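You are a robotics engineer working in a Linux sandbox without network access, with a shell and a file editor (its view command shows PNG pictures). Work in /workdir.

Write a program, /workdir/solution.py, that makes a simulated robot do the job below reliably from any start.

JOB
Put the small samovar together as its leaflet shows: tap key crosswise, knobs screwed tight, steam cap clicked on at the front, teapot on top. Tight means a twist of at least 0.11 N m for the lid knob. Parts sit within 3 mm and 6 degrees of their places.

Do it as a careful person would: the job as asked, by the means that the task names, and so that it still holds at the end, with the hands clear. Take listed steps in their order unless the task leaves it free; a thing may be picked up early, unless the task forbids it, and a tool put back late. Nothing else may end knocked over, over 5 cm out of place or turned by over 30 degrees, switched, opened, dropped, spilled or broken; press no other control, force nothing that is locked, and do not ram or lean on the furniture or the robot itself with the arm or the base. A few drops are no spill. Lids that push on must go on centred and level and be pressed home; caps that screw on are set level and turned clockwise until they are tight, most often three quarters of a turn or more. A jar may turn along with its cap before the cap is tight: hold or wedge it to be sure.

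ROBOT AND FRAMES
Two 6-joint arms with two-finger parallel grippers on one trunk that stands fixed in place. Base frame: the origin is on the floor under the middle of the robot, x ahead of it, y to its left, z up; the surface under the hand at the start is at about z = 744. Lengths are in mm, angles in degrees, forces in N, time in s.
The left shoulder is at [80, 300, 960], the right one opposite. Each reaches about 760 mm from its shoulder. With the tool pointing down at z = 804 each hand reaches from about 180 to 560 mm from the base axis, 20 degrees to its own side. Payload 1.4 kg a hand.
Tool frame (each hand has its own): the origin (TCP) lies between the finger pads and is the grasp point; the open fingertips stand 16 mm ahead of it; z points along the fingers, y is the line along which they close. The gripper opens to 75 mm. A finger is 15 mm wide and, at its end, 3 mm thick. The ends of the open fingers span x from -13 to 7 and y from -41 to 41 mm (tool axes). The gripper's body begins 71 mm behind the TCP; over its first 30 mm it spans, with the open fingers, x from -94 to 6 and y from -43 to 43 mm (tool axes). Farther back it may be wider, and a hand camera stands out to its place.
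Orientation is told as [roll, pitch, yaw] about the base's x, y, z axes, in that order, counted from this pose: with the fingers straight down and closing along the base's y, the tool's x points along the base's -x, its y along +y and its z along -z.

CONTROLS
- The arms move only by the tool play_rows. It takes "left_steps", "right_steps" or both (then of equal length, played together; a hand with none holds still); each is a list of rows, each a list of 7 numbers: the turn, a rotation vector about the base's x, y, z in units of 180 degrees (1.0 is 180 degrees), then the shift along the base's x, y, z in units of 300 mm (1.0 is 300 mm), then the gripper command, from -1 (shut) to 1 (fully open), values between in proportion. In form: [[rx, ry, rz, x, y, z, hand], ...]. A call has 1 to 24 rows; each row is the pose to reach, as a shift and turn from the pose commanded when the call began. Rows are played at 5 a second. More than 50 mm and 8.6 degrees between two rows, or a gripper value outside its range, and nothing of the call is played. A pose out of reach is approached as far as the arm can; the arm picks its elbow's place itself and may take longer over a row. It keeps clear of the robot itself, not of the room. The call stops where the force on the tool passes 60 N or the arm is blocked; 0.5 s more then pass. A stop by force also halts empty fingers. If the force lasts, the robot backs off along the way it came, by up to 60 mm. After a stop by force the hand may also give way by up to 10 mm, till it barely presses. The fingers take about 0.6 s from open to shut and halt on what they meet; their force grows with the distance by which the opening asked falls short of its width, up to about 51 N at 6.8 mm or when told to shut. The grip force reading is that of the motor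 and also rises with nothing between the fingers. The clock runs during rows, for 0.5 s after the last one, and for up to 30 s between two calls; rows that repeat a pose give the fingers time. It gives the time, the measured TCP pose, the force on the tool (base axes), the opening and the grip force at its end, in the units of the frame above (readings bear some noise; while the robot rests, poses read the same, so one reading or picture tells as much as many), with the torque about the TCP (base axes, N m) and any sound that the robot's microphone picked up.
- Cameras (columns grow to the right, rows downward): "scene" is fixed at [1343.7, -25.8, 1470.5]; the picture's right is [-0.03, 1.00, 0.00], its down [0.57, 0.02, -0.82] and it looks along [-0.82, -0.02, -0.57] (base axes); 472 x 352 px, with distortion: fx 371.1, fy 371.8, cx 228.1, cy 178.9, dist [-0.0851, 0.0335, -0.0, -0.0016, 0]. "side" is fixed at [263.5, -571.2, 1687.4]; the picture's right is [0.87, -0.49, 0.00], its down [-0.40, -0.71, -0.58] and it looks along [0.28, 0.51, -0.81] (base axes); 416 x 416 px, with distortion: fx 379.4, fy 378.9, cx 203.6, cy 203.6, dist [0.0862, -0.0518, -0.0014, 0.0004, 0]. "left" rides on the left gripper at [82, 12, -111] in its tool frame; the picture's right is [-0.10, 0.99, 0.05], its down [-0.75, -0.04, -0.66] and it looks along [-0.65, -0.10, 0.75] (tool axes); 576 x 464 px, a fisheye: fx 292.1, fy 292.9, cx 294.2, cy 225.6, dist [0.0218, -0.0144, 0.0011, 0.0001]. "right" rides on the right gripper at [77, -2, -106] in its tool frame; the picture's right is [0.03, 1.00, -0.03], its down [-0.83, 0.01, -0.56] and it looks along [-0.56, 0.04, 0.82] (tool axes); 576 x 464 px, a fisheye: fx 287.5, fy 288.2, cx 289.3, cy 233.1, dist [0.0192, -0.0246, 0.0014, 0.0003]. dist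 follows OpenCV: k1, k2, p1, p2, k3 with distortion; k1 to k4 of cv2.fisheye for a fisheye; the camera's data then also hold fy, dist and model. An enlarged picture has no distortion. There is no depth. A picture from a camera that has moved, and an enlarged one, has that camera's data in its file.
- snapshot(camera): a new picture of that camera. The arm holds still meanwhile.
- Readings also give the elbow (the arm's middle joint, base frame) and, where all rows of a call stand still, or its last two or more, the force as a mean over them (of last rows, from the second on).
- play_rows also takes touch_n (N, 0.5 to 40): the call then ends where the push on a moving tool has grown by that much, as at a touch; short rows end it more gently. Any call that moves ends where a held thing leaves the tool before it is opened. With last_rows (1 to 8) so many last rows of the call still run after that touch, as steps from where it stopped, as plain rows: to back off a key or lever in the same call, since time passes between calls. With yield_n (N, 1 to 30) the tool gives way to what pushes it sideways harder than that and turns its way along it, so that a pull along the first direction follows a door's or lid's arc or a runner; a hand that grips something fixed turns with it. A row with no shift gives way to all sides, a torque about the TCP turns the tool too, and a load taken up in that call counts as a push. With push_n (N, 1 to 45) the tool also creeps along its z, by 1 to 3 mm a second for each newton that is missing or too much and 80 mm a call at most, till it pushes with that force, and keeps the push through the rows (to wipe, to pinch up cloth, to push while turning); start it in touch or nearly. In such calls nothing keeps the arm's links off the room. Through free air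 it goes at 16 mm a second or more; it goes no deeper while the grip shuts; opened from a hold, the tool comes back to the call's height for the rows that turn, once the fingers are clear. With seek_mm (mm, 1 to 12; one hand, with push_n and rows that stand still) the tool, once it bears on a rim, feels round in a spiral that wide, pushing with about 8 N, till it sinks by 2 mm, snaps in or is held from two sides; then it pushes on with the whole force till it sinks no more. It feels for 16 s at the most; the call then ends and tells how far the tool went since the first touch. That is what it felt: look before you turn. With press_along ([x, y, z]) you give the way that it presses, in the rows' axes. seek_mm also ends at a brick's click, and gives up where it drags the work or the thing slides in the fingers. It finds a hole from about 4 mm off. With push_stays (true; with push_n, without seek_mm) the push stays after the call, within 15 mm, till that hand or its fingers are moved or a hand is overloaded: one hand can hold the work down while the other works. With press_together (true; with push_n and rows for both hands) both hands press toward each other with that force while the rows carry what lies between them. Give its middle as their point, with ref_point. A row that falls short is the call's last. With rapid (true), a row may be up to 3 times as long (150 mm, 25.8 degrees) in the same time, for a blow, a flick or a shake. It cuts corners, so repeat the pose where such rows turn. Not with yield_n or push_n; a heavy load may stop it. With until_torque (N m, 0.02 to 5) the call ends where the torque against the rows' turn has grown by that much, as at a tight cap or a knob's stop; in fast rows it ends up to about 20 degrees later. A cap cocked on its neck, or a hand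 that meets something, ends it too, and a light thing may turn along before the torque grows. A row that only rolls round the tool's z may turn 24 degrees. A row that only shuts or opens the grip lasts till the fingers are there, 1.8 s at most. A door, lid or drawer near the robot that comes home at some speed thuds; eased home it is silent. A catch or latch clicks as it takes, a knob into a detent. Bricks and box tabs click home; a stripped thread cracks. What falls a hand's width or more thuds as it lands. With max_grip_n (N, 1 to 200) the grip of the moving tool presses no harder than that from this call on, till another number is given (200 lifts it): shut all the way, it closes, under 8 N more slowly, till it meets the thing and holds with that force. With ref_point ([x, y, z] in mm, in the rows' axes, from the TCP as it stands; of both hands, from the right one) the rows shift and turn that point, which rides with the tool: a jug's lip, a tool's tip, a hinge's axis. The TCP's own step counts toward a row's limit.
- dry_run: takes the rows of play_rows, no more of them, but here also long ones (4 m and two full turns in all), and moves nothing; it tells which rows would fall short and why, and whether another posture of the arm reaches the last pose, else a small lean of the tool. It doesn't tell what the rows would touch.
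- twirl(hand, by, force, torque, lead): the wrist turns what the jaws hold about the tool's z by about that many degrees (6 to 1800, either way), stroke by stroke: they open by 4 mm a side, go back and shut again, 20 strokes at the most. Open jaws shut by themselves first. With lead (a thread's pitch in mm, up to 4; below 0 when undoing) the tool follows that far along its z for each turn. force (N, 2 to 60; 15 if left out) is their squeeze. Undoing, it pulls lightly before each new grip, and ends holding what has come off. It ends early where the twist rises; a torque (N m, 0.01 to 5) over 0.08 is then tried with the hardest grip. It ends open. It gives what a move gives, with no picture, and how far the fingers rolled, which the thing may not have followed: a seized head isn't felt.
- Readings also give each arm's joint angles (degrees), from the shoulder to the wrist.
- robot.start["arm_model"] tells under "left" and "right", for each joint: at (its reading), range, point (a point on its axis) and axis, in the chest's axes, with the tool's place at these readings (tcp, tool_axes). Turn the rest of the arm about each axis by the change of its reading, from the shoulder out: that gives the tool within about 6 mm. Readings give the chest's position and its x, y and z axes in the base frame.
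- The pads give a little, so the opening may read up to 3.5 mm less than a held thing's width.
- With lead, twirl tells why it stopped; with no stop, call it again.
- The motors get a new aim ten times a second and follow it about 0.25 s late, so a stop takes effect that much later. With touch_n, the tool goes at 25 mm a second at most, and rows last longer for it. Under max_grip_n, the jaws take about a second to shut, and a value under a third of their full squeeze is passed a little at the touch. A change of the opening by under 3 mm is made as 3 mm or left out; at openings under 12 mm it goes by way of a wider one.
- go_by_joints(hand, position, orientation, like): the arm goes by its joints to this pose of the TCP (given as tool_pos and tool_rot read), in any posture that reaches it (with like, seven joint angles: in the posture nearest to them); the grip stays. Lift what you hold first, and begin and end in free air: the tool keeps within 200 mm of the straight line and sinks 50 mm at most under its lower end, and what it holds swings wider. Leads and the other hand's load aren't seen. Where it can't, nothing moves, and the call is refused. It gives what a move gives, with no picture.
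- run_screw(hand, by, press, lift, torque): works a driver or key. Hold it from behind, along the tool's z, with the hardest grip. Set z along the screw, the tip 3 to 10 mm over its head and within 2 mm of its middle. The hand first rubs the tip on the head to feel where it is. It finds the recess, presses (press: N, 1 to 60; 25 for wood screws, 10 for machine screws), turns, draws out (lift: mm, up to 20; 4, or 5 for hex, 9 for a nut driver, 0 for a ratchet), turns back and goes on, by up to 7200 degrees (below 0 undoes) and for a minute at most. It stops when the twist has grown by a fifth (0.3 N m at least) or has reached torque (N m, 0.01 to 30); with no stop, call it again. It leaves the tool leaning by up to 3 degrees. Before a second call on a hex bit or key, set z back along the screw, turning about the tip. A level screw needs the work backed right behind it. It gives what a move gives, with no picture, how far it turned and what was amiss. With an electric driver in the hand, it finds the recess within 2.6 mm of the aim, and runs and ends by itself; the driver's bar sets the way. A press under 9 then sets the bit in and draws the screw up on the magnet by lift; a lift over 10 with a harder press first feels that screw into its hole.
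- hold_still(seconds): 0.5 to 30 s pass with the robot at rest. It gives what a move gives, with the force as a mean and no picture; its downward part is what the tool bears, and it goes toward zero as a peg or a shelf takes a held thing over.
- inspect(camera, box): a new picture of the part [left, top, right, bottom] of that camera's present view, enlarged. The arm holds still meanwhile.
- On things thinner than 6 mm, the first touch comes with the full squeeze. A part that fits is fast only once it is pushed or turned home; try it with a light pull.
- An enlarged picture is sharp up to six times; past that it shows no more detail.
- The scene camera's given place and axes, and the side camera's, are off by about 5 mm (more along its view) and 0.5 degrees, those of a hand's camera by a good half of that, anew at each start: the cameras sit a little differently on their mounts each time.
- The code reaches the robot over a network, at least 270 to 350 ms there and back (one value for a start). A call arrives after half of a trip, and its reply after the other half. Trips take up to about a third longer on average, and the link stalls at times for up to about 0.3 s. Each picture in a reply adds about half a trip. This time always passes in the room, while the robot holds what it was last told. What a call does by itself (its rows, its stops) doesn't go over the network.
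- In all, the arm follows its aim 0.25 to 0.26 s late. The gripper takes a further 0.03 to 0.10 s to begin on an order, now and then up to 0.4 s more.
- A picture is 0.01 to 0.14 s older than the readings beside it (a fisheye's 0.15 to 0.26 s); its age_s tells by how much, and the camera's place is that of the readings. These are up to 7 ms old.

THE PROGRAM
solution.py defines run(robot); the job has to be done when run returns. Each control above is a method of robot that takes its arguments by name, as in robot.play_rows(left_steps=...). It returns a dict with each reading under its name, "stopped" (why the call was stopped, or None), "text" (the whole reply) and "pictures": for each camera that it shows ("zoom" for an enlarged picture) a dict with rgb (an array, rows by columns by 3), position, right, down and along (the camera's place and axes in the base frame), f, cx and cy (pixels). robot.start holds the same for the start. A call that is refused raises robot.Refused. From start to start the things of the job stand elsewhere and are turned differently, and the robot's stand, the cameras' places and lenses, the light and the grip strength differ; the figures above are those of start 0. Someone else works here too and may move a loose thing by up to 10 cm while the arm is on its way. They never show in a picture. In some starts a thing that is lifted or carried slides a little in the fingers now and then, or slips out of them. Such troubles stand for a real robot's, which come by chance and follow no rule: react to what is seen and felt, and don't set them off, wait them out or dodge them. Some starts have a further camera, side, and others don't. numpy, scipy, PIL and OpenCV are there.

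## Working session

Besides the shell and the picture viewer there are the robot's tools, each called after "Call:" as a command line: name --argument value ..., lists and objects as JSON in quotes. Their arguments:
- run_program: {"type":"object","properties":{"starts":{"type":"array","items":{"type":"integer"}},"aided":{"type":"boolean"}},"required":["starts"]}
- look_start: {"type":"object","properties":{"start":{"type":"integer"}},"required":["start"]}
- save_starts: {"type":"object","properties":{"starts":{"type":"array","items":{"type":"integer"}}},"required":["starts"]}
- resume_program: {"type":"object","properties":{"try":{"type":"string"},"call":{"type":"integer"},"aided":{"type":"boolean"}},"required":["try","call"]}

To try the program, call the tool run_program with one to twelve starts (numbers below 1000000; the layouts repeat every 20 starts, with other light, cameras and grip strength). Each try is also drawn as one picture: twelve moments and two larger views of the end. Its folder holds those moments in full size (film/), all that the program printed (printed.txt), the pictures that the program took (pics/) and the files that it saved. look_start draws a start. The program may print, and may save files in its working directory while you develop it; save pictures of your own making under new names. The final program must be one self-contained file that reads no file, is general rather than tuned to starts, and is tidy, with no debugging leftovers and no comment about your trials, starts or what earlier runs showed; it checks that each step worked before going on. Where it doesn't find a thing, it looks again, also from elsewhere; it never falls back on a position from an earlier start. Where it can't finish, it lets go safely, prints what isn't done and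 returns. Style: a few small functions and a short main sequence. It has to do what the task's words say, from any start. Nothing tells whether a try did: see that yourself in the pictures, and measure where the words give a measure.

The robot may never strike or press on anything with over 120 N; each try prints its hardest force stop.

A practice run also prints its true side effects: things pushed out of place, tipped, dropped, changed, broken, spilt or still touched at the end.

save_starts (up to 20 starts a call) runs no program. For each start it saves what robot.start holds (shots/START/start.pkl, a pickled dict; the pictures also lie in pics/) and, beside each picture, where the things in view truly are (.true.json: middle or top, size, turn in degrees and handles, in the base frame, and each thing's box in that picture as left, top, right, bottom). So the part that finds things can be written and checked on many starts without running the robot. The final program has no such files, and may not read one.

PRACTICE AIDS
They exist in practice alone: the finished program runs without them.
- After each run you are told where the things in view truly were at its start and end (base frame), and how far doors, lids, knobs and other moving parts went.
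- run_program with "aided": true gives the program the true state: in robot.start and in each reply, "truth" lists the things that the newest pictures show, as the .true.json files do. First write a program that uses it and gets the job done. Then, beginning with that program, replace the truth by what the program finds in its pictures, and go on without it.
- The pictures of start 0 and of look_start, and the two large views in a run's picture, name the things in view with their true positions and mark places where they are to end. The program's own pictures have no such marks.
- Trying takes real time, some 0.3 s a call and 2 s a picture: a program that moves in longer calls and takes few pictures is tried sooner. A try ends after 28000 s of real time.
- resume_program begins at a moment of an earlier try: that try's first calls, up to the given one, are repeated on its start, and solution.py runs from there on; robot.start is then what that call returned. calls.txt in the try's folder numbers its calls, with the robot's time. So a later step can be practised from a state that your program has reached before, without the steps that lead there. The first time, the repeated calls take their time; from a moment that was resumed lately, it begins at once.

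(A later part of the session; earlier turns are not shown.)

```bash
cd /workdir; cat src/a_geometry.py src/b_models.py src/d_arm.py
```

```text
"""Puts the small samovar together in the order of its leaflet.

Every part is a simple solid model. Its outline is fitted to enlarged pictures of the hands' cameras, which tells where
the part lies from the fingers, whatever the motors read. Lengths are in mm, angles in degrees, poses are 4 x 4 matrices.
"""
import contextlib
import copy
import heapq
import itertools
import re
from functools import cached_property, lru_cache, partial, reduce

import cv2
import numpy as np
from scipy.spatial import ConvexHull
from scipy.spatial.transform import Rotation

UP = np.array([0.0, 0.0, 1.0])
HANDS = ("left", "right")
norm = np.linalg.norm


class Trouble(Exception):
    """A step has not worked."""


class OutOfReach(Trouble):
    """No hand can do a step where things stand now."""


# ---------------------------------------------------------------- poses

def rot(vector):
    return Rotation.from_rotvec(np.radians(vector)).as_matrix()


def rotvec(R):
    return np.degrees(Rotation.from_matrix(R[:3, :3]).as_rotvec())


def pose(R=np.eye(3), at=(0, 0, 0)):
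    T = np.eye(4)
    T[:3, :3], T[:3, 3] = R, at
    return T


def shift(x=0.0, y=0.0, z=0.0):
    return pose(at=(x, y, z))


def spin(angle):
    return pose(rot(angle * UP))


def about(point, vector):
    """The turn by a rotation vector about a point."""
    R = rot(vector)
    return pose(R, point - R @ point)


def inv(T):
    return pose(T[:3, :3].T, -T[:3, :3].T @ T[:3, 3])


def apply(T, points):
    return np.asarray(points, float) @ T[:3, :3].T + T[:3, 3]


def unit(v):
    return v / (norm(v, axis=-1, keepdims=True) + 1e-12)


def wrap(angle, period=360):
    return (angle + period / 2) % period - period / 2


def heading(v):
    return np.degrees(np.arctan2(v[1], v[0]))


def angle_between(a, b):
    return np.degrees(np.arctan2(norm(np.cross(a, b)), np.dot(a, b)))


def swing(a, b):
    """The least rotation that takes direction a to direction b."""
    return rot(unit(np.cross(a, b)) * angle_between(a, b))


def moved(T, step):
    """T shifted by step[:3] and turned about its own origin by step[3:], both in the outer axes."""
    return pose(rot(step[3:]) @ T[:3, :3], T[:3, 3] + step[:3])


def raised(T, height):
    return shift(z=height) @ T


def gap(A, B):
    """The step that moves pose A to pose B."""
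    return np.r_[B[:3, 3] - A[:3, 3], rotvec(B[:3, :3] @ A[:3, :3].T)]


# ---------------------------------------------------------------- solids
# A solid has a bounding ball, a signed distance and edges. An edge is a row of: its two ends, the normals of its two
# faces, whether it is convex and whether it is a crease.

class Lathe:
    """A profile of (radius, height), running anticlockwise, turned about an axis.

    Sharp corners show as lines. A third value in a corner overrules that: 1 for a line, 0 for smooth, None for unseen.
    """

    def __init__(self, profile, at=(0, 0, 0), axis=UP, sides=40):
        self.corners, self.sides = profile, sides
        self.profile = np.array([c[:2] for c in profile], float)
        self.frame = pose(swing(UP, unit(np.array(axis, float))), at)
        self.low, self.high = self.profile[:, 1].min(), self.profile[:, 1].max()
        self.centre = apply(self.frame, (self.low + self.high) / 2 * UP)
        self.radius = np.hypot(self.profile[:, 0].max(), (self.high - self.low) / 2)

    @cached_property
    def edges(self):
        def ring(radius, height, offset=0.0):
            a = (np.arange(self.sides) + offset) * 2 * np.pi / self.sides
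            return np.c_[radius * np.cos(a), radius * np.sin(a), np.full(self.sides, height)]

        def add(a, b, n1, n2, convex, crease):
            R = self.frame[:3, :3]
            rows.append(np.c_[apply(self.frame, a), apply(self.frame, b), n1 @ R.T, n2 @ R.T,
                              np.tile([convex, crease], (self.sides, 1))])

        rows, ahead = [], np.roll(self.profile, -1, 0)
        along = unit(ahead - self.profile)
        for i, corner in enumerate(self.corners):
            (r0, z0), (r1, z1) = along[i - 1], along[i]
            crease = corner[2] if len(corner) > 2 else r0 * r1 + z0 * z1 < 0.9
            if corner[0] > 0 and crease is not None:
                add(ring(*corner[:2]), ring(*corner[:2], 1), ring(z0, -r0, 0.5), ring(z1, -r1, 0.5),
                    r0 * z1 - z0 * r1 > -1e-6, crease)
            if z1 > 0.05:
                add(ring(*corner[:2]), ring(*ahead[i]), ring(z1, -r1, -0.5), ring(z1, -r1, 0.5), True, False)
        return np.vstack(rows)

    @cached_property
    def field(self):
        size = np.ceil([4 * (self.high - self.low) + 240, 4 * self.profile[:, 0].max() + 120]).astype(int)
        mask = np.zeros(size, np.uint8)
        cv2.fillPoly(mask, [np.round(64 * (self.profile - [0, self.low - 30])).astype(np.int32)], 1, shift=4)
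        return (cv2.distanceTransform(1 - mask, cv2.DIST_L2, 5) - np.maximum(
            cv2.distanceTransform(mask, cv2.DIST_L2, 5) - 1, 0)) / 4

    def distance(self, points):
        q = apply(inv(self.frame), points)
        row, column = 4 * (q[..., 2] - self.low + 30) + 0.5, 4 * np.hypot(q[..., 0], q[..., 1]) + 0.5
        i, k = np.clip(row, 0, self.field.shape[0] - 1), np.minimum(column, self.field.shape[1] - 1)
        return self.field[i.astype(int), k.astype(int)] + np.maximum(abs(row - i), column - k) / 4


class Hull:
    """The convex solid round some points."""

    def __init__(self, points):
        points = np.array(points, float)
        hull = ConvexHull(points)
        self.planes = np.unique(hull.equations.round(5), axis=0)
        self.centre = (points.min(0) + points.max(0)) / 2
        self.radius = norm(points - self.centre, axis=1).max()
        normal = hull.equations[:, :3]
        self.edges = np.array([
            np.r_[points[np.delete(hull.simplices[i], k)].ravel(), normal[i], normal[j], 1, normal[i] @ normal[j] < 0.9]
            for i, around in enumerate(hull.neighbors) for k, j in enumerate(around)
            if i < j and normal[i] @ normal[j] < 0.9999])

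    def distance(self, points):
        return (points @ self.planes[:, :3].T + self.planes[:, 3]).max(-1)


class Placed:
    """A solid at another pose."""

    def __init__(self, solid, T):
        self.solid, self.back, self.centre, self.radius = solid, inv(T), apply(T, solid.centre), solid.radius
        a, b, first, second, flags = np.split(solid.edges, [3, 6, 9, 12], axis=1)
        self.edges = np.c_[apply(T, a), apply(T, b), first @ T[:3, :3].T, second @ T[:3, :3].T, flags]

    def distance(self, points):
        return self.solid.distance(apply(self.back, points))


class Balls:
    """The room that some balls take up."""

    def __init__(self, points, radii):
        self.points, self.radii = points.reshape(-1, 3), np.resize(radii, points.size // 3)
        self.centre = (self.points.min(0) + self.points.max(0)) / 2
        self.radius = (norm(self.points - self.centre, axis=1) + self.radii).max()

    def distance(self, points, reach):
        return reduce(np.minimum, (norm(points - point, axis=1) - r for point, r in zip(self.points, self.radii)), reach)


def box(xs, ys, zs):
    return Hull(list(itertools.product(xs, ys, zs)))


def rod(a, b, radius, end_radius=None, ends=1):
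    """A round bar from a to b; ends tells whether its ends show as lines."""
    length = norm(np.subtract(b, a))
    profile = [(0, 0), (radius, 0, ends), (end_radius or radius, length, ends), (0, length)]
    return Lathe(profile, a, np.subtract(b, a), 24)


def tube(points):
    """A bent bar through points of (x, y, z, radius)."""
    return [rod(a[:3], b[:3], a[3], b[3], None) for a, b in zip(points, points[1:])]


class Shape:
    """A thing made of solids.

    Its marks are the solids that show how an otherwise round thing is turned. Its bulk only takes up room.
    """

    def __init__(self, *solids, marks=(), bulk=()):
        self.solids, self.plain, self.marked = [*solids, *marks, *bulk], solids, marks
        self.edges = np.vstack([s.edges for s in (*solids, *marks)])
        self.core = Shape(*solids, bulk=bulk) if marks else self
        self.marks = Shape(*marks, bulk=(*solids, *bulk)) if marks else None
        corners = np.vstack([self.edges[:, :3], self.edges[:, 3:6]])
        self.centre = (corners.min(0) + corners.max(0)) / 2
        self.corners = corners[ConvexHull(corners).vertices]
        self.radius = norm(self.corners - self.centre, axis=1).max()

    @cached_property
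    def balls(self):
        """Rows of (x, y, z, radius) that fill the thing."""
        step = self.radius / 4.5
        grid = self.centre + step * np.array(list(itertools.product(range(-5, 6), repeat=3)))
        depth = self.distance(grid)
        return np.c_[grid, 0.6 * step - np.maximum(depth, 0)][depth < 0.55 * step]

    @cached_property
    def skin(self):
        """Some points spread through the thing's material."""
        points = self.centre + self.radius * np.random.default_rng(0).uniform(-1, 1, (20000, 3))
        return points[self.distance(points) < 0][:80]

    def distance(self, points, reach=30.0):
        """The distance of each point from the thing, up to reach."""
        result = np.full(len(points), float(reach))
        for solid in self.solids:
            near = norm(points - solid.centre, axis=1) < solid.radius + reach
            if near.any():
                result[near] = np.minimum(result[near], solid.distance(points[near]))
        return result

    def hides(self, points, eye):
        """Which of the points the thing hides from the eye."""
        hidden = np.zeros(len(points), bool)
        way, length = unit(eye - points), norm(eye - points, axis=1)
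        for solid in self.solids:
            middle = ((solid.centre - points) * way).sum(1)
            half = solid.radius ** 2 - ((solid.centre - points) ** 2).sum(1) + middle ** 2
            half = np.sqrt(np.maximum(half, 0))
            first, last = np.maximum(middle - half, 0), np.minimum(middle + half, length)
            test = np.flatnonzero((last > first) & ~hidden)
            if len(test):
                steps = np.linspace(0, 1, int(np.clip(solid.radius, 12, 48))) ** 1.4
                depth = first[test, None] + (last - first)[test, None] * steps
                hidden[test] = solid.distance(points[test, None] + depth[..., None] * way[test, None]).min(1) < -0.4
        return hidden


# ---------------------------------------------------------------- models
# Each stands on z = 0 with its axis upright. The tap and the vent are at -y, the teapot's handle is at +x.

def band(z):
    return [(70.3, z - 2.4, 0), (71.3, z - 1.6, 1), (71.3, z, 1), (70.3, z + 0.8, 1)]


def dot(turn):
    way = rot(turn * UP)[:, 0]
    return Lathe([(0, -1), (5.7, 0, 1), (0, 0.3)], 38.6 * way + 29.9 * UP, way, 16)


BODY = Shape(
    Lathe([(0, 17.5), (45.2, 17.5, 0), (45.2, 17.7), (30.9, 25.4, 0), (26.9, 30.4, 1), (26.9, 43, 1), (45.1, 50.7, 0),
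           (61.7, 65.4, 0), (69.7, 85.9, 0), *band(108), *band(137.5), (68.4, 146.8, 1), (70.3, 151.9), (63.4, 151.9),
           (63.4, 99, 0), (50, 84, 0), (0, 84)], sides=64),
    Lathe([(0, 79), (19.15, 79, 0), (19.15, 195.9, 0), (17.2, 199), (15.9, 199, 1), (0, 199)]),
    marks=[box((-54, 54), (-54, 54), (11.7, 18.5)),
           Lathe([(0, 56.1), (8.7, 56.1), (8.7, 61.5, 0), (11.4, 61.5), (11.4, 85.6), (6.9, 85.6), (6.3, 84.4), (6.3, 62, 0),
                  (0, 62)], (0, -102, 0)),
           rod((0, -58, 72.8), (0, -88, 72.8), 5.8, ends=0), rod((0, -87, 72.8), (0, -94, 72.8), 6.75),
           rod((0, -110, 72.8), (0, -117.7, 72.8), 5.15),
           *tube([(0, -117.7, 72.8, 4.5), (0, -123.7, 71.2, 4.5), (0, -128.1, 66.8, 4.5), (0, -129.7, 60.8, 4.5)]),
           Lathe([(0, 49.3), (4.5, 49.3), (4.5, 60.8, 0), (0, 60.8)], (0, -129.7, 0), sides=24),
           *[rod((x, -24.9, 136), (x, 24.9, 136), 7.1) for x in (-98.2, 98.2)]])
KEY = Shape(
    Lathe([(0, 0), (4.2, 0), (5.9, 3.2, 0), (5.9, 19.9), (9.4, 19.9), (9.4, 23.1), (3.65, 23.1), (3.65, 27.9, 0), (0, 27.9)]),
    Hull([(side * x, y, z) for x, z in [(0, 23.9), (14.8, 37.4), (16.3, 41.7), (13.2, 52.4), (0, 57.6)]
          for side in (-1, 1) for y in (-3, 3)]))
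LID = Shape(
    Lathe([(20, 10.9, 0), (62, 5, 0), (62, 0, 0), (65, 0), (65, 6, 0), (70.3, 6), (70.3, 8.95), (61, 10.9, 0), (48, 13.5, 0),
           (33.5, 14.05, 1), (32.3, 13.95, 1), (24.4, 13.9, 0), (24.4, 30.85), (21.45, 30.85), (20, 29.45)], sides=64),
    marks=[*[Lathe([(0, 11), (2.8, 11, 0), (2.8, 21.6, 0), (2, 22.95), (0, 22.95)], (x, 0, 0), sides=20) for x in (-52.75, 52.75)],
           Lathe([(0, 12), (5.35, 12, 0), (5.35, 19.95, 0), (4.45, 20.85, 1), (2.9, 20.85, 1), (0, 20.85)], (0, -47.8, 0), sides=24)])
KNOB = Shape(Lathe([(0, 11), (3.3, 11, 0), (3.3, 1), (4.3, 0), (8.5, 0), (8.5, 12, 1), (11.5, 17, 0), (11.5, 31), (7, 35.1),
                    (3.9, 35.1, 0), (3.9, 35.9), (0, 35.9)]))
CAP = Shape(Lathe([(0, 0), (9.45, 0), (9.45, 14), (3.1, 18.95, 0), (0, 18.95)]))
CROWN = Shape(Lathe([(21.4, 0), (24.7, 0), (24.7, 16), (36.1, 28.8), (36.1, 37.95), (32.5, 37.95), (30.45, 35.85), (30.45, 31, 0),
                     (26.5, 31), (21.55, 17), (21.4, 15.85, 1)], sides=48))
POT = Shape(
    Lathe([(0, 0), (28.1, 0), (28.1, 8, 1), (27.5, 8.1, 0), (32.9, 12.6, 0), (36.8, 17.9, 0), (39, 23.6, 0),
           (39.3, 29.5, 0), (37.9, 35.3, 0), (34.6, 40.8, 0), (29.8, 45.6, 0), (23.5, 49.6, 1), (23.5, 59.6, 1),
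           (22.6, 60.9, 0), (22, 60.9, 1), (19.35, 60.1, 1), (19.35, 48, None), (0, 48)], sides=48),
    marks=[*map(dot, range(0, 360, 36)),
           *tube([(x, 0, z, 3.7) for x, z in [(29, 46), (48.5, 50.2), (57.8, 44.9), (58.4, 29.8), (47.9, 20.8), (33.7, 17.8)]]),
           *tube([(-34.5, 0, 22.2, 6.05), (-51.1, 0, 30.1, 4.9), (-54.8, 0, 42.3, 4.3), (-58.3, 0, 54.9, 3.5)])])
POT_LID = Shape(Lathe([(0, 0), (19.2, 0), (19.2, 7.2), (23.5, 7.2), (23.5, 9.2), (14, 13.6, 0), (5.6, 15.85, 1), (7.4, 23.8, 1),
                       (7.4, 27.2), (3.95, 30.3), (0, 30.3)]))
BOARD = Shape(box((-105, 105), (-135, 135), (0, 9)), *[box((99 * side, 105 * side), (-135, 135), (8, 12)) for side in (-1, 1)])
RING = Shape(Lathe([(6.3, 8, 0), (16.4, 8, 0), (16.4, 30), (7.5, 30), (6.3, 28.8)], (51, -89, 0), sides=32))
RING_BOARD = Shape(*BOARD.solids, *RING.solids)


@lru_cache(None)
def fingers(opening):
    """The two fingers in the tool's frame."""
    cuts = [(15.5, 4.2, -7.4, 2.9, 0), (-14, 6.6, -31.65, 6.35, 0.5), (-28, 6.8, -47, 12, 3), (-52, 7, -88, 21.6, 8)]
    pieces = [Hull([(x, side * (opening / 2 + y), z) for z, front, back, thick, inset in pair
                    for x, y in ((front, 0), (front, thick), (back, thick), (back, inset))])
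              for side in (-1, 1) for pair in zip(cuts, cuts[1:])]
    shape = Shape(*pieces, bulk=[box((-94, 7), (-opening / 2 - 21, opening / 2 + 21), (-66, -53))])
    e = shape.edges
    shape.edges = e[((abs(e[:, 2] - e[:, 5]) > 1) | (e[:, 2] > 15.4)) & ((e[:, 6:9] * e[:, 9:12]).sum(1) < 0.95)]
    return shape


# ---------------------------------------------------------------- arms

DOWN = np.diag([-1.0, 1.0, -1.0])
LIMITS = np.array([[-148, -88, 24, -88, 2, -118], [173, 118, 175, 88, 178, 118]])
UPPER_ARM, FOREARM, WRIST, HAND_LENGTH, HAND_OFFSET = 264.0, 252.2, 74.0, 166.3, 44.0
STIFFNESS = np.radians([80, 80, 80, 10, 10, 10]) * 1000  # N mm per degree
QUIVER = np.array([0.35, 0.85, -0.85, -1.1, 0.5, 0.4])  # degrees that shake each joint free of its friction
WIDE_OPEN = 75.0
FINGERTIP = np.array([3.5, 0, 15.5])  # the corner that is lowest when the fingers lean forward


def aimed(bearing, lean, at=(0, 0, 0)):
    """A tool pose with level jaws, whose fingers point down and lean forward by lean toward a bearing."""
    return pose(rot(bearing * UP) @ rot([0, -lean, 0]) @ DOWN, at)


def posture(base, T):
    """For tool poses T of the arm at base: the degrees left to the nearest joint limit, the places of the elbow and
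    the wrist's two hinges, and the axes of the wrist's three joints."""
    x, z = T[..., :3, 0], T[..., :3, 2]
    hinge = T[..., :3, 3] - HAND_OFFSET * x - HAND_LENGTH * z - base
    out = unit(hinge * [1, 1, 0])
    across = np.cross(UP, out)
    pitch = np.arctan2(-z[..., 2], (z * out).sum(-1))
    ahead = out * np.cos(pitch)[..., None] - UP * np.sin(pitch)[..., None]
    wrist = hinge - WRIST * ahead
    r, h = (wrist * out).sum(-1) - 20, wrist[..., 2]
    bend = np.arccos(np.clip((r * r + h * h - UPPER_ARM ** 2 - FOREARM ** 2) / (2 * UPPER_ARM * FOREARM), -1, 1))
    lift = np.arctan2(h, r) + np.arctan2(FOREARM * np.sin(bend), UPPER_ARM + FOREARM * np.cos(bend))
    elbow = out * (20 + UPPER_ARM * np.cos(lift))[..., None] + UP * (UPPER_ARM * np.sin(lift))[..., None]
    pin = np.cross(across, ahead)
    roll = np.arctan2((np.cross(pin, x) * z).sum(-1), (pin * x).sum(-1))
    swivel = np.arctan2(out[..., 1], out[..., 0]) * -np.sign(base[1])
    sway = np.arcsin(np.clip((z * across).sum(-1), -1, 1))
    joints = np.degrees(np.stack([swivel, -lift, bend, pitch + lift - bend, sway, roll], -1)) + [0, 90, 13.8, -13.8, 90, 0]
    room = np.minimum((joints - LIMITS[0]) * [1, 1, 0.5, 1, 1, 1], LIMITS[1] - joints).min(-1)
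    return room, base + np.stack([elbow, wrist, hinge], -2), np.stack([across, pin, z], -1)


def joint_axes(base, T):
    """A point on each joint's axis, and the axes, from the shoulder out."""
    _, (elbow, wrist, hinge), axes = posture(base, T)
    across, pin, z = axes.T
    points = [base, base + 20 * np.cross(across, UP), elbow, wrist, hinge, hinge]
    return np.array(points), np.array([UP, across, across, across, pin, z])


def bent(base, T, angles):
    """A tool pose after the joints have turned on by some angles."""
    for point, axis, angle in reversed(list(zip(*joint_axes(base, T), angles))):
        T = about(point, angle * axis) @ T
    return T


def yielding(base, T, point, force):
    """By how many degrees the soft joints give way when the tool exerts a force at a point."""
    points, axes = joint_axes(base, T)
    return (np.cross(point - points, force) * axes).sum(1) / STIFFNESS


def glide(poses, base, length=8.0, angle=2.0):
    """Closely spaced poses through the given ones. The tool turns about the upright as the arm's joints allow."""
    path = [poses[0]]
    for A, B in zip(poses, poses[1:]):
        middle = heading(A[:3, 3] + B[:3, 3] - 2 * base)
        turn = wrap(heading(B[:, 1]) - 90 - middle) - wrap(heading(A[:, 1]) - 90 - middle)
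        rest = rotvec(rot(-turn * UP) @ B[:3, :3] @ A[:3, :3].T)
        count = int(max(norm(B[:3, 3] - A[:3, 3]) / length, np.hypot(turn, norm(rest)) / angle)) + 1
        share = np.arange(1, count + 1)[:, None] / count
        stretch = np.tile(np.eye(4), (count, 1, 1))
        stretch[:, :3, :3] = rot(share * turn * UP) @ rot(share * rest) @ A[:3, :3]
        stretch[:, :3, 3] = A[:3, 3] + share * (B[:3, 3] - A[:3, 3])
        path += list(stretch)


class Arm:
    """One arm with its camera. Its pose is the motors' reading, put right by what its pictures have shown."""

    def __init__(self, robot, hand, sounds):
        self.robot, self.hand, self.sounds = robot, hand, sounds
        self.side = 1 if hand == "left" else -1
        self.shoulder = np.array([60.0, 300.0 * self.side, 960.0])
        self.offset, self.slack, self.doubt = np.zeros(3), np.zeros(6), np.diag([0, 0.8, 0.8, 2.5, 2, 2.5]) ** 2
        self.held, self.hold, self.width, self.grip, self.knows_errors = None, None, 0.0, WIDE_OPEN, False
        self.claim = []  # the tool poses that are kept free for this arm while it holds the samovar
        self.take_in(robot.start)
        self.aim, self.sag, self.push = self.read, np.zeros(6), np.zeros(3)
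        self.lens = Lens(robot.snapshot(camera=hand)["pictures"][hand])
        self.mount = self.told_mount = inv(self.read) @ self.lens.pose
        self.finger_match = 0.15
        self.find_fingers()

    def find_fingers(self):
        """Puts the camera's place on the hand right by where it sees the fingers."""
        picture = self.look(self.pose[:3, 3], 58)
        (shape, T), = picture.blockers
        picture.blockers = []
        fit = fit_near(picture, shape, [T], 10, [3, 3, 3, 0.2, 0.2, 0.2], grain=0.015)
        if fit.match > self.finger_match:
            self.mount, self.finger_match = inv(fit.pose) @ T @ self.mount, fit.match

    def take_in(self, reply):
        turn = Rotation.from_euler("xyz", reply[f"{self.hand}_tool_rot"], degrees=True).as_matrix()
        self.read = pose(turn @ DOWN, reply[f"{self.hand}_tool_pos"])
        self.opening, self.reply = reply[f"{self.hand}_opening"], reply

    @property
    def base(self):
        return self.shoulder + self.offset

    @property
    def pose(self):
        return shift(*self.offset) @ bent(self.shoulder, self.read, self.slack)

    def aim_for(self, T, push):
        """The pose to command, so that the soft joints bring the tool to T, bear the held thing and push with a force."""
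        point, force = apply(T, FINGERTIP), push
        if self.held:
            point, force = (T @ self.hold)[:3, 3], push + self.held.weight * UP
        return moved(shift(*-self.offset) @ bent(self.base, T, yielding(self.base, T, point, force) - self.slack), self.sag)

    @property
    def twist(self):
        """The torque (N m) against a clockwise turn about the upright."""
        return self.reply[f"{self.hand}_moment"][2]

    @property
    def load(self):
        """The force (N) with which the tool presses down."""
        return self.reply[f"{self.hand}_force"][2]

    def learn_level(self, up, spread):
        """Learns the joints' errors from a direction that was seen and is known to be the upright."""
        axes, before = joint_axes(self.shoulder, self.read)[1].T[:2], self.pose
        self.doubt = self.doubt + np.diag([0, 0, 0, 0.02, 0.02, 0.02])
        error, weight = rotvec(swing(up, UP))[:2], np.linalg.inv(axes @ self.doubt @ axes.T + spread)
        if error @ weight @ error < 12:
            gain = self.doubt @ axes.T @ weight
            self.slack, self.doubt = self.slack + gain @ error, self.doubt - gain @ axes @ self.doubt
            self.offset = self.offset - gap(before, self.pose)[:3]

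    def play(self, aims, **options):
        """Commands poses, one to a row."""
        steps = np.array([gap(self.aim, T) for T in aims])
        rows = np.c_[steps[:, 3:] / 180, steps[:, :3] / 300, np.full(len(aims), 2 * self.grip / WIDE_OPEN - 1)]
        self.take_in(self.robot.play_rows(**{f"{self.hand}_steps": rows.tolist()}, **options))
        cut_short = self.reply["stopped"] or "out of reach" * ("out of reach" in self.reply["text"])
        self.aim, self.push = (self.read, np.zeros(3)) if cut_short else (aims[-1], self.push)
        self.sounds += re.findall("snap|pop", " ".join(re.findall("heard:.*", self.reply["text"])))
        if self.held and (self.opening < 0.4 * self.width or "left the tool" in cut_short):
            self.held.slip((self.pose @ self.hold)[:3, 3])
            self.held = None
            raise Trouble("it has slipped out of the fingers")
        if cut_short:
            raise Trouble(f"the {self.hand} arm has stopped short: {cut_short}")

    def rows(self, path, pace, push=np.zeros(3)):
        """The aims that take up a push and lead along a path by up to pace mm a row, with a gentle start and end."""
        ramp, self.push = np.linspace(self.push, push, int(norm(push - self.push) / 2) + 1)[1:], push
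        aims = [self.aim] + [self.aim_for(path[0], force) for force in ramp] + [self.aim_for(T, push) for T in path]
        sizes = [gap(A, B) for A, B in zip(aims, aims[1:])]
        way = np.r_[0, np.cumsum([max(norm(s[:3]) / pace, norm(s[3:]) / min(pace, 7.5), 1e-6) for s in sizes])]
        speeds = np.ones(int(way[-1]) + 2)
        speeds[[0, -1]] = 0.5
        marks = np.interp(np.cumsum(speeds) / speeds.sum() * way[-1], way, np.arange(len(way)))
        return [moved(aims[k], sizes[k] * (m - k)) for m in marks for k in [min(int(m), len(sizes) - 1)]]

    def follow(self, path, pace):
        rows = self.rows(path, pace)
        for first in range(0, len(rows), 22):
            self.play(rows[first:first + 22])

    def move(self, T):
        self.follow(glide([self.pose, T], self.base), 9)

    def creep(self, *path, push=np.zeros(3), pace=5.0):
        """Moves slowly along a short path. A fading quiver of the joints brings the tool to rest in spite of their friction."""
        rows = self.rows(path, pace, push)
        rows += [rows[-1]] * 13
        rows = [bent(self.shoulder, T, QUIVER * (-1) ** k * min(k / 15, 1)) for k, T in enumerate(rows[::-1])][::-1]
        for last in range((len(rows) - 1) % 24 + 1, len(rows) + 1, 24):
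            self.play(rows[max(last - 24, 0):last])

    def ease(self):
        """Takes back any push."""
        self.follow([self.pose], 7)

    def settle(self, T, within=0.7):
        """Moves to a pose close by and learns by how much the soft joints fall short. Tells whether the way was free."""
        before = self.sag
        for _ in range(5):
            self.creep(T)
            error = gap(self.pose, T)
            if norm(error[:2]) < within and abs(error[2]) < 1.3 * within and norm(error[3:]) < within:
                break
            self.sag = self.sag + error * (0.9 if norm(error[:3]) > 2 else 0.6)
            if norm((self.sag - before)[:3]) > 14:
                self.sag = before
                self.ease()
                return False
        return True

    def lower(self, T, beyond=0.0):
        """Lowers the tool to a pose, or up to some way beyond it, till it is held up. Gives the height that is left."""
        height = gap(T, self.pose)[2]
        while height > -beyond and gap(T, self.pose)[2] < height + 3:
            height = max(height - 4.5, -beyond)
            self.creep(raised(T, height))
        return gap(T, self.pose)[2]

    def rub(self, T, radius):
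        """Pushes down lightly while the tool spirals out from a pose and back to it."""
        spiral = [shift(*(rot(a * UP) @ [radius * np.sin(np.radians(a / 4)), 0, 0])) @ T for a in range(0, 721, 30)]
        self.creep(*spiral, push=-2.5 * UP, pace=1.2)

    def set_grip(self, opening, **options):
        before, self.grip = self.grip, float(np.clip(opening, 0, WIDE_OPEN))
        if options or self.grip != before:
            self.play([self.aim], **options)

    def look(self, point, radius):
        """An enlarged picture of a ball, which knows where the camera and the fingers are."""
        picture = enlarge(self.robot, self.hand, self.lens, apply(inv(self.pose @ self.mount), point), radius)
        self.read = picture.pose @ inv(self.told_mount)
        picture.pose = self.pose @ self.mount
        picture.blockers = [(fingers(round(self.opening)), self.pose)]
        return picture
```

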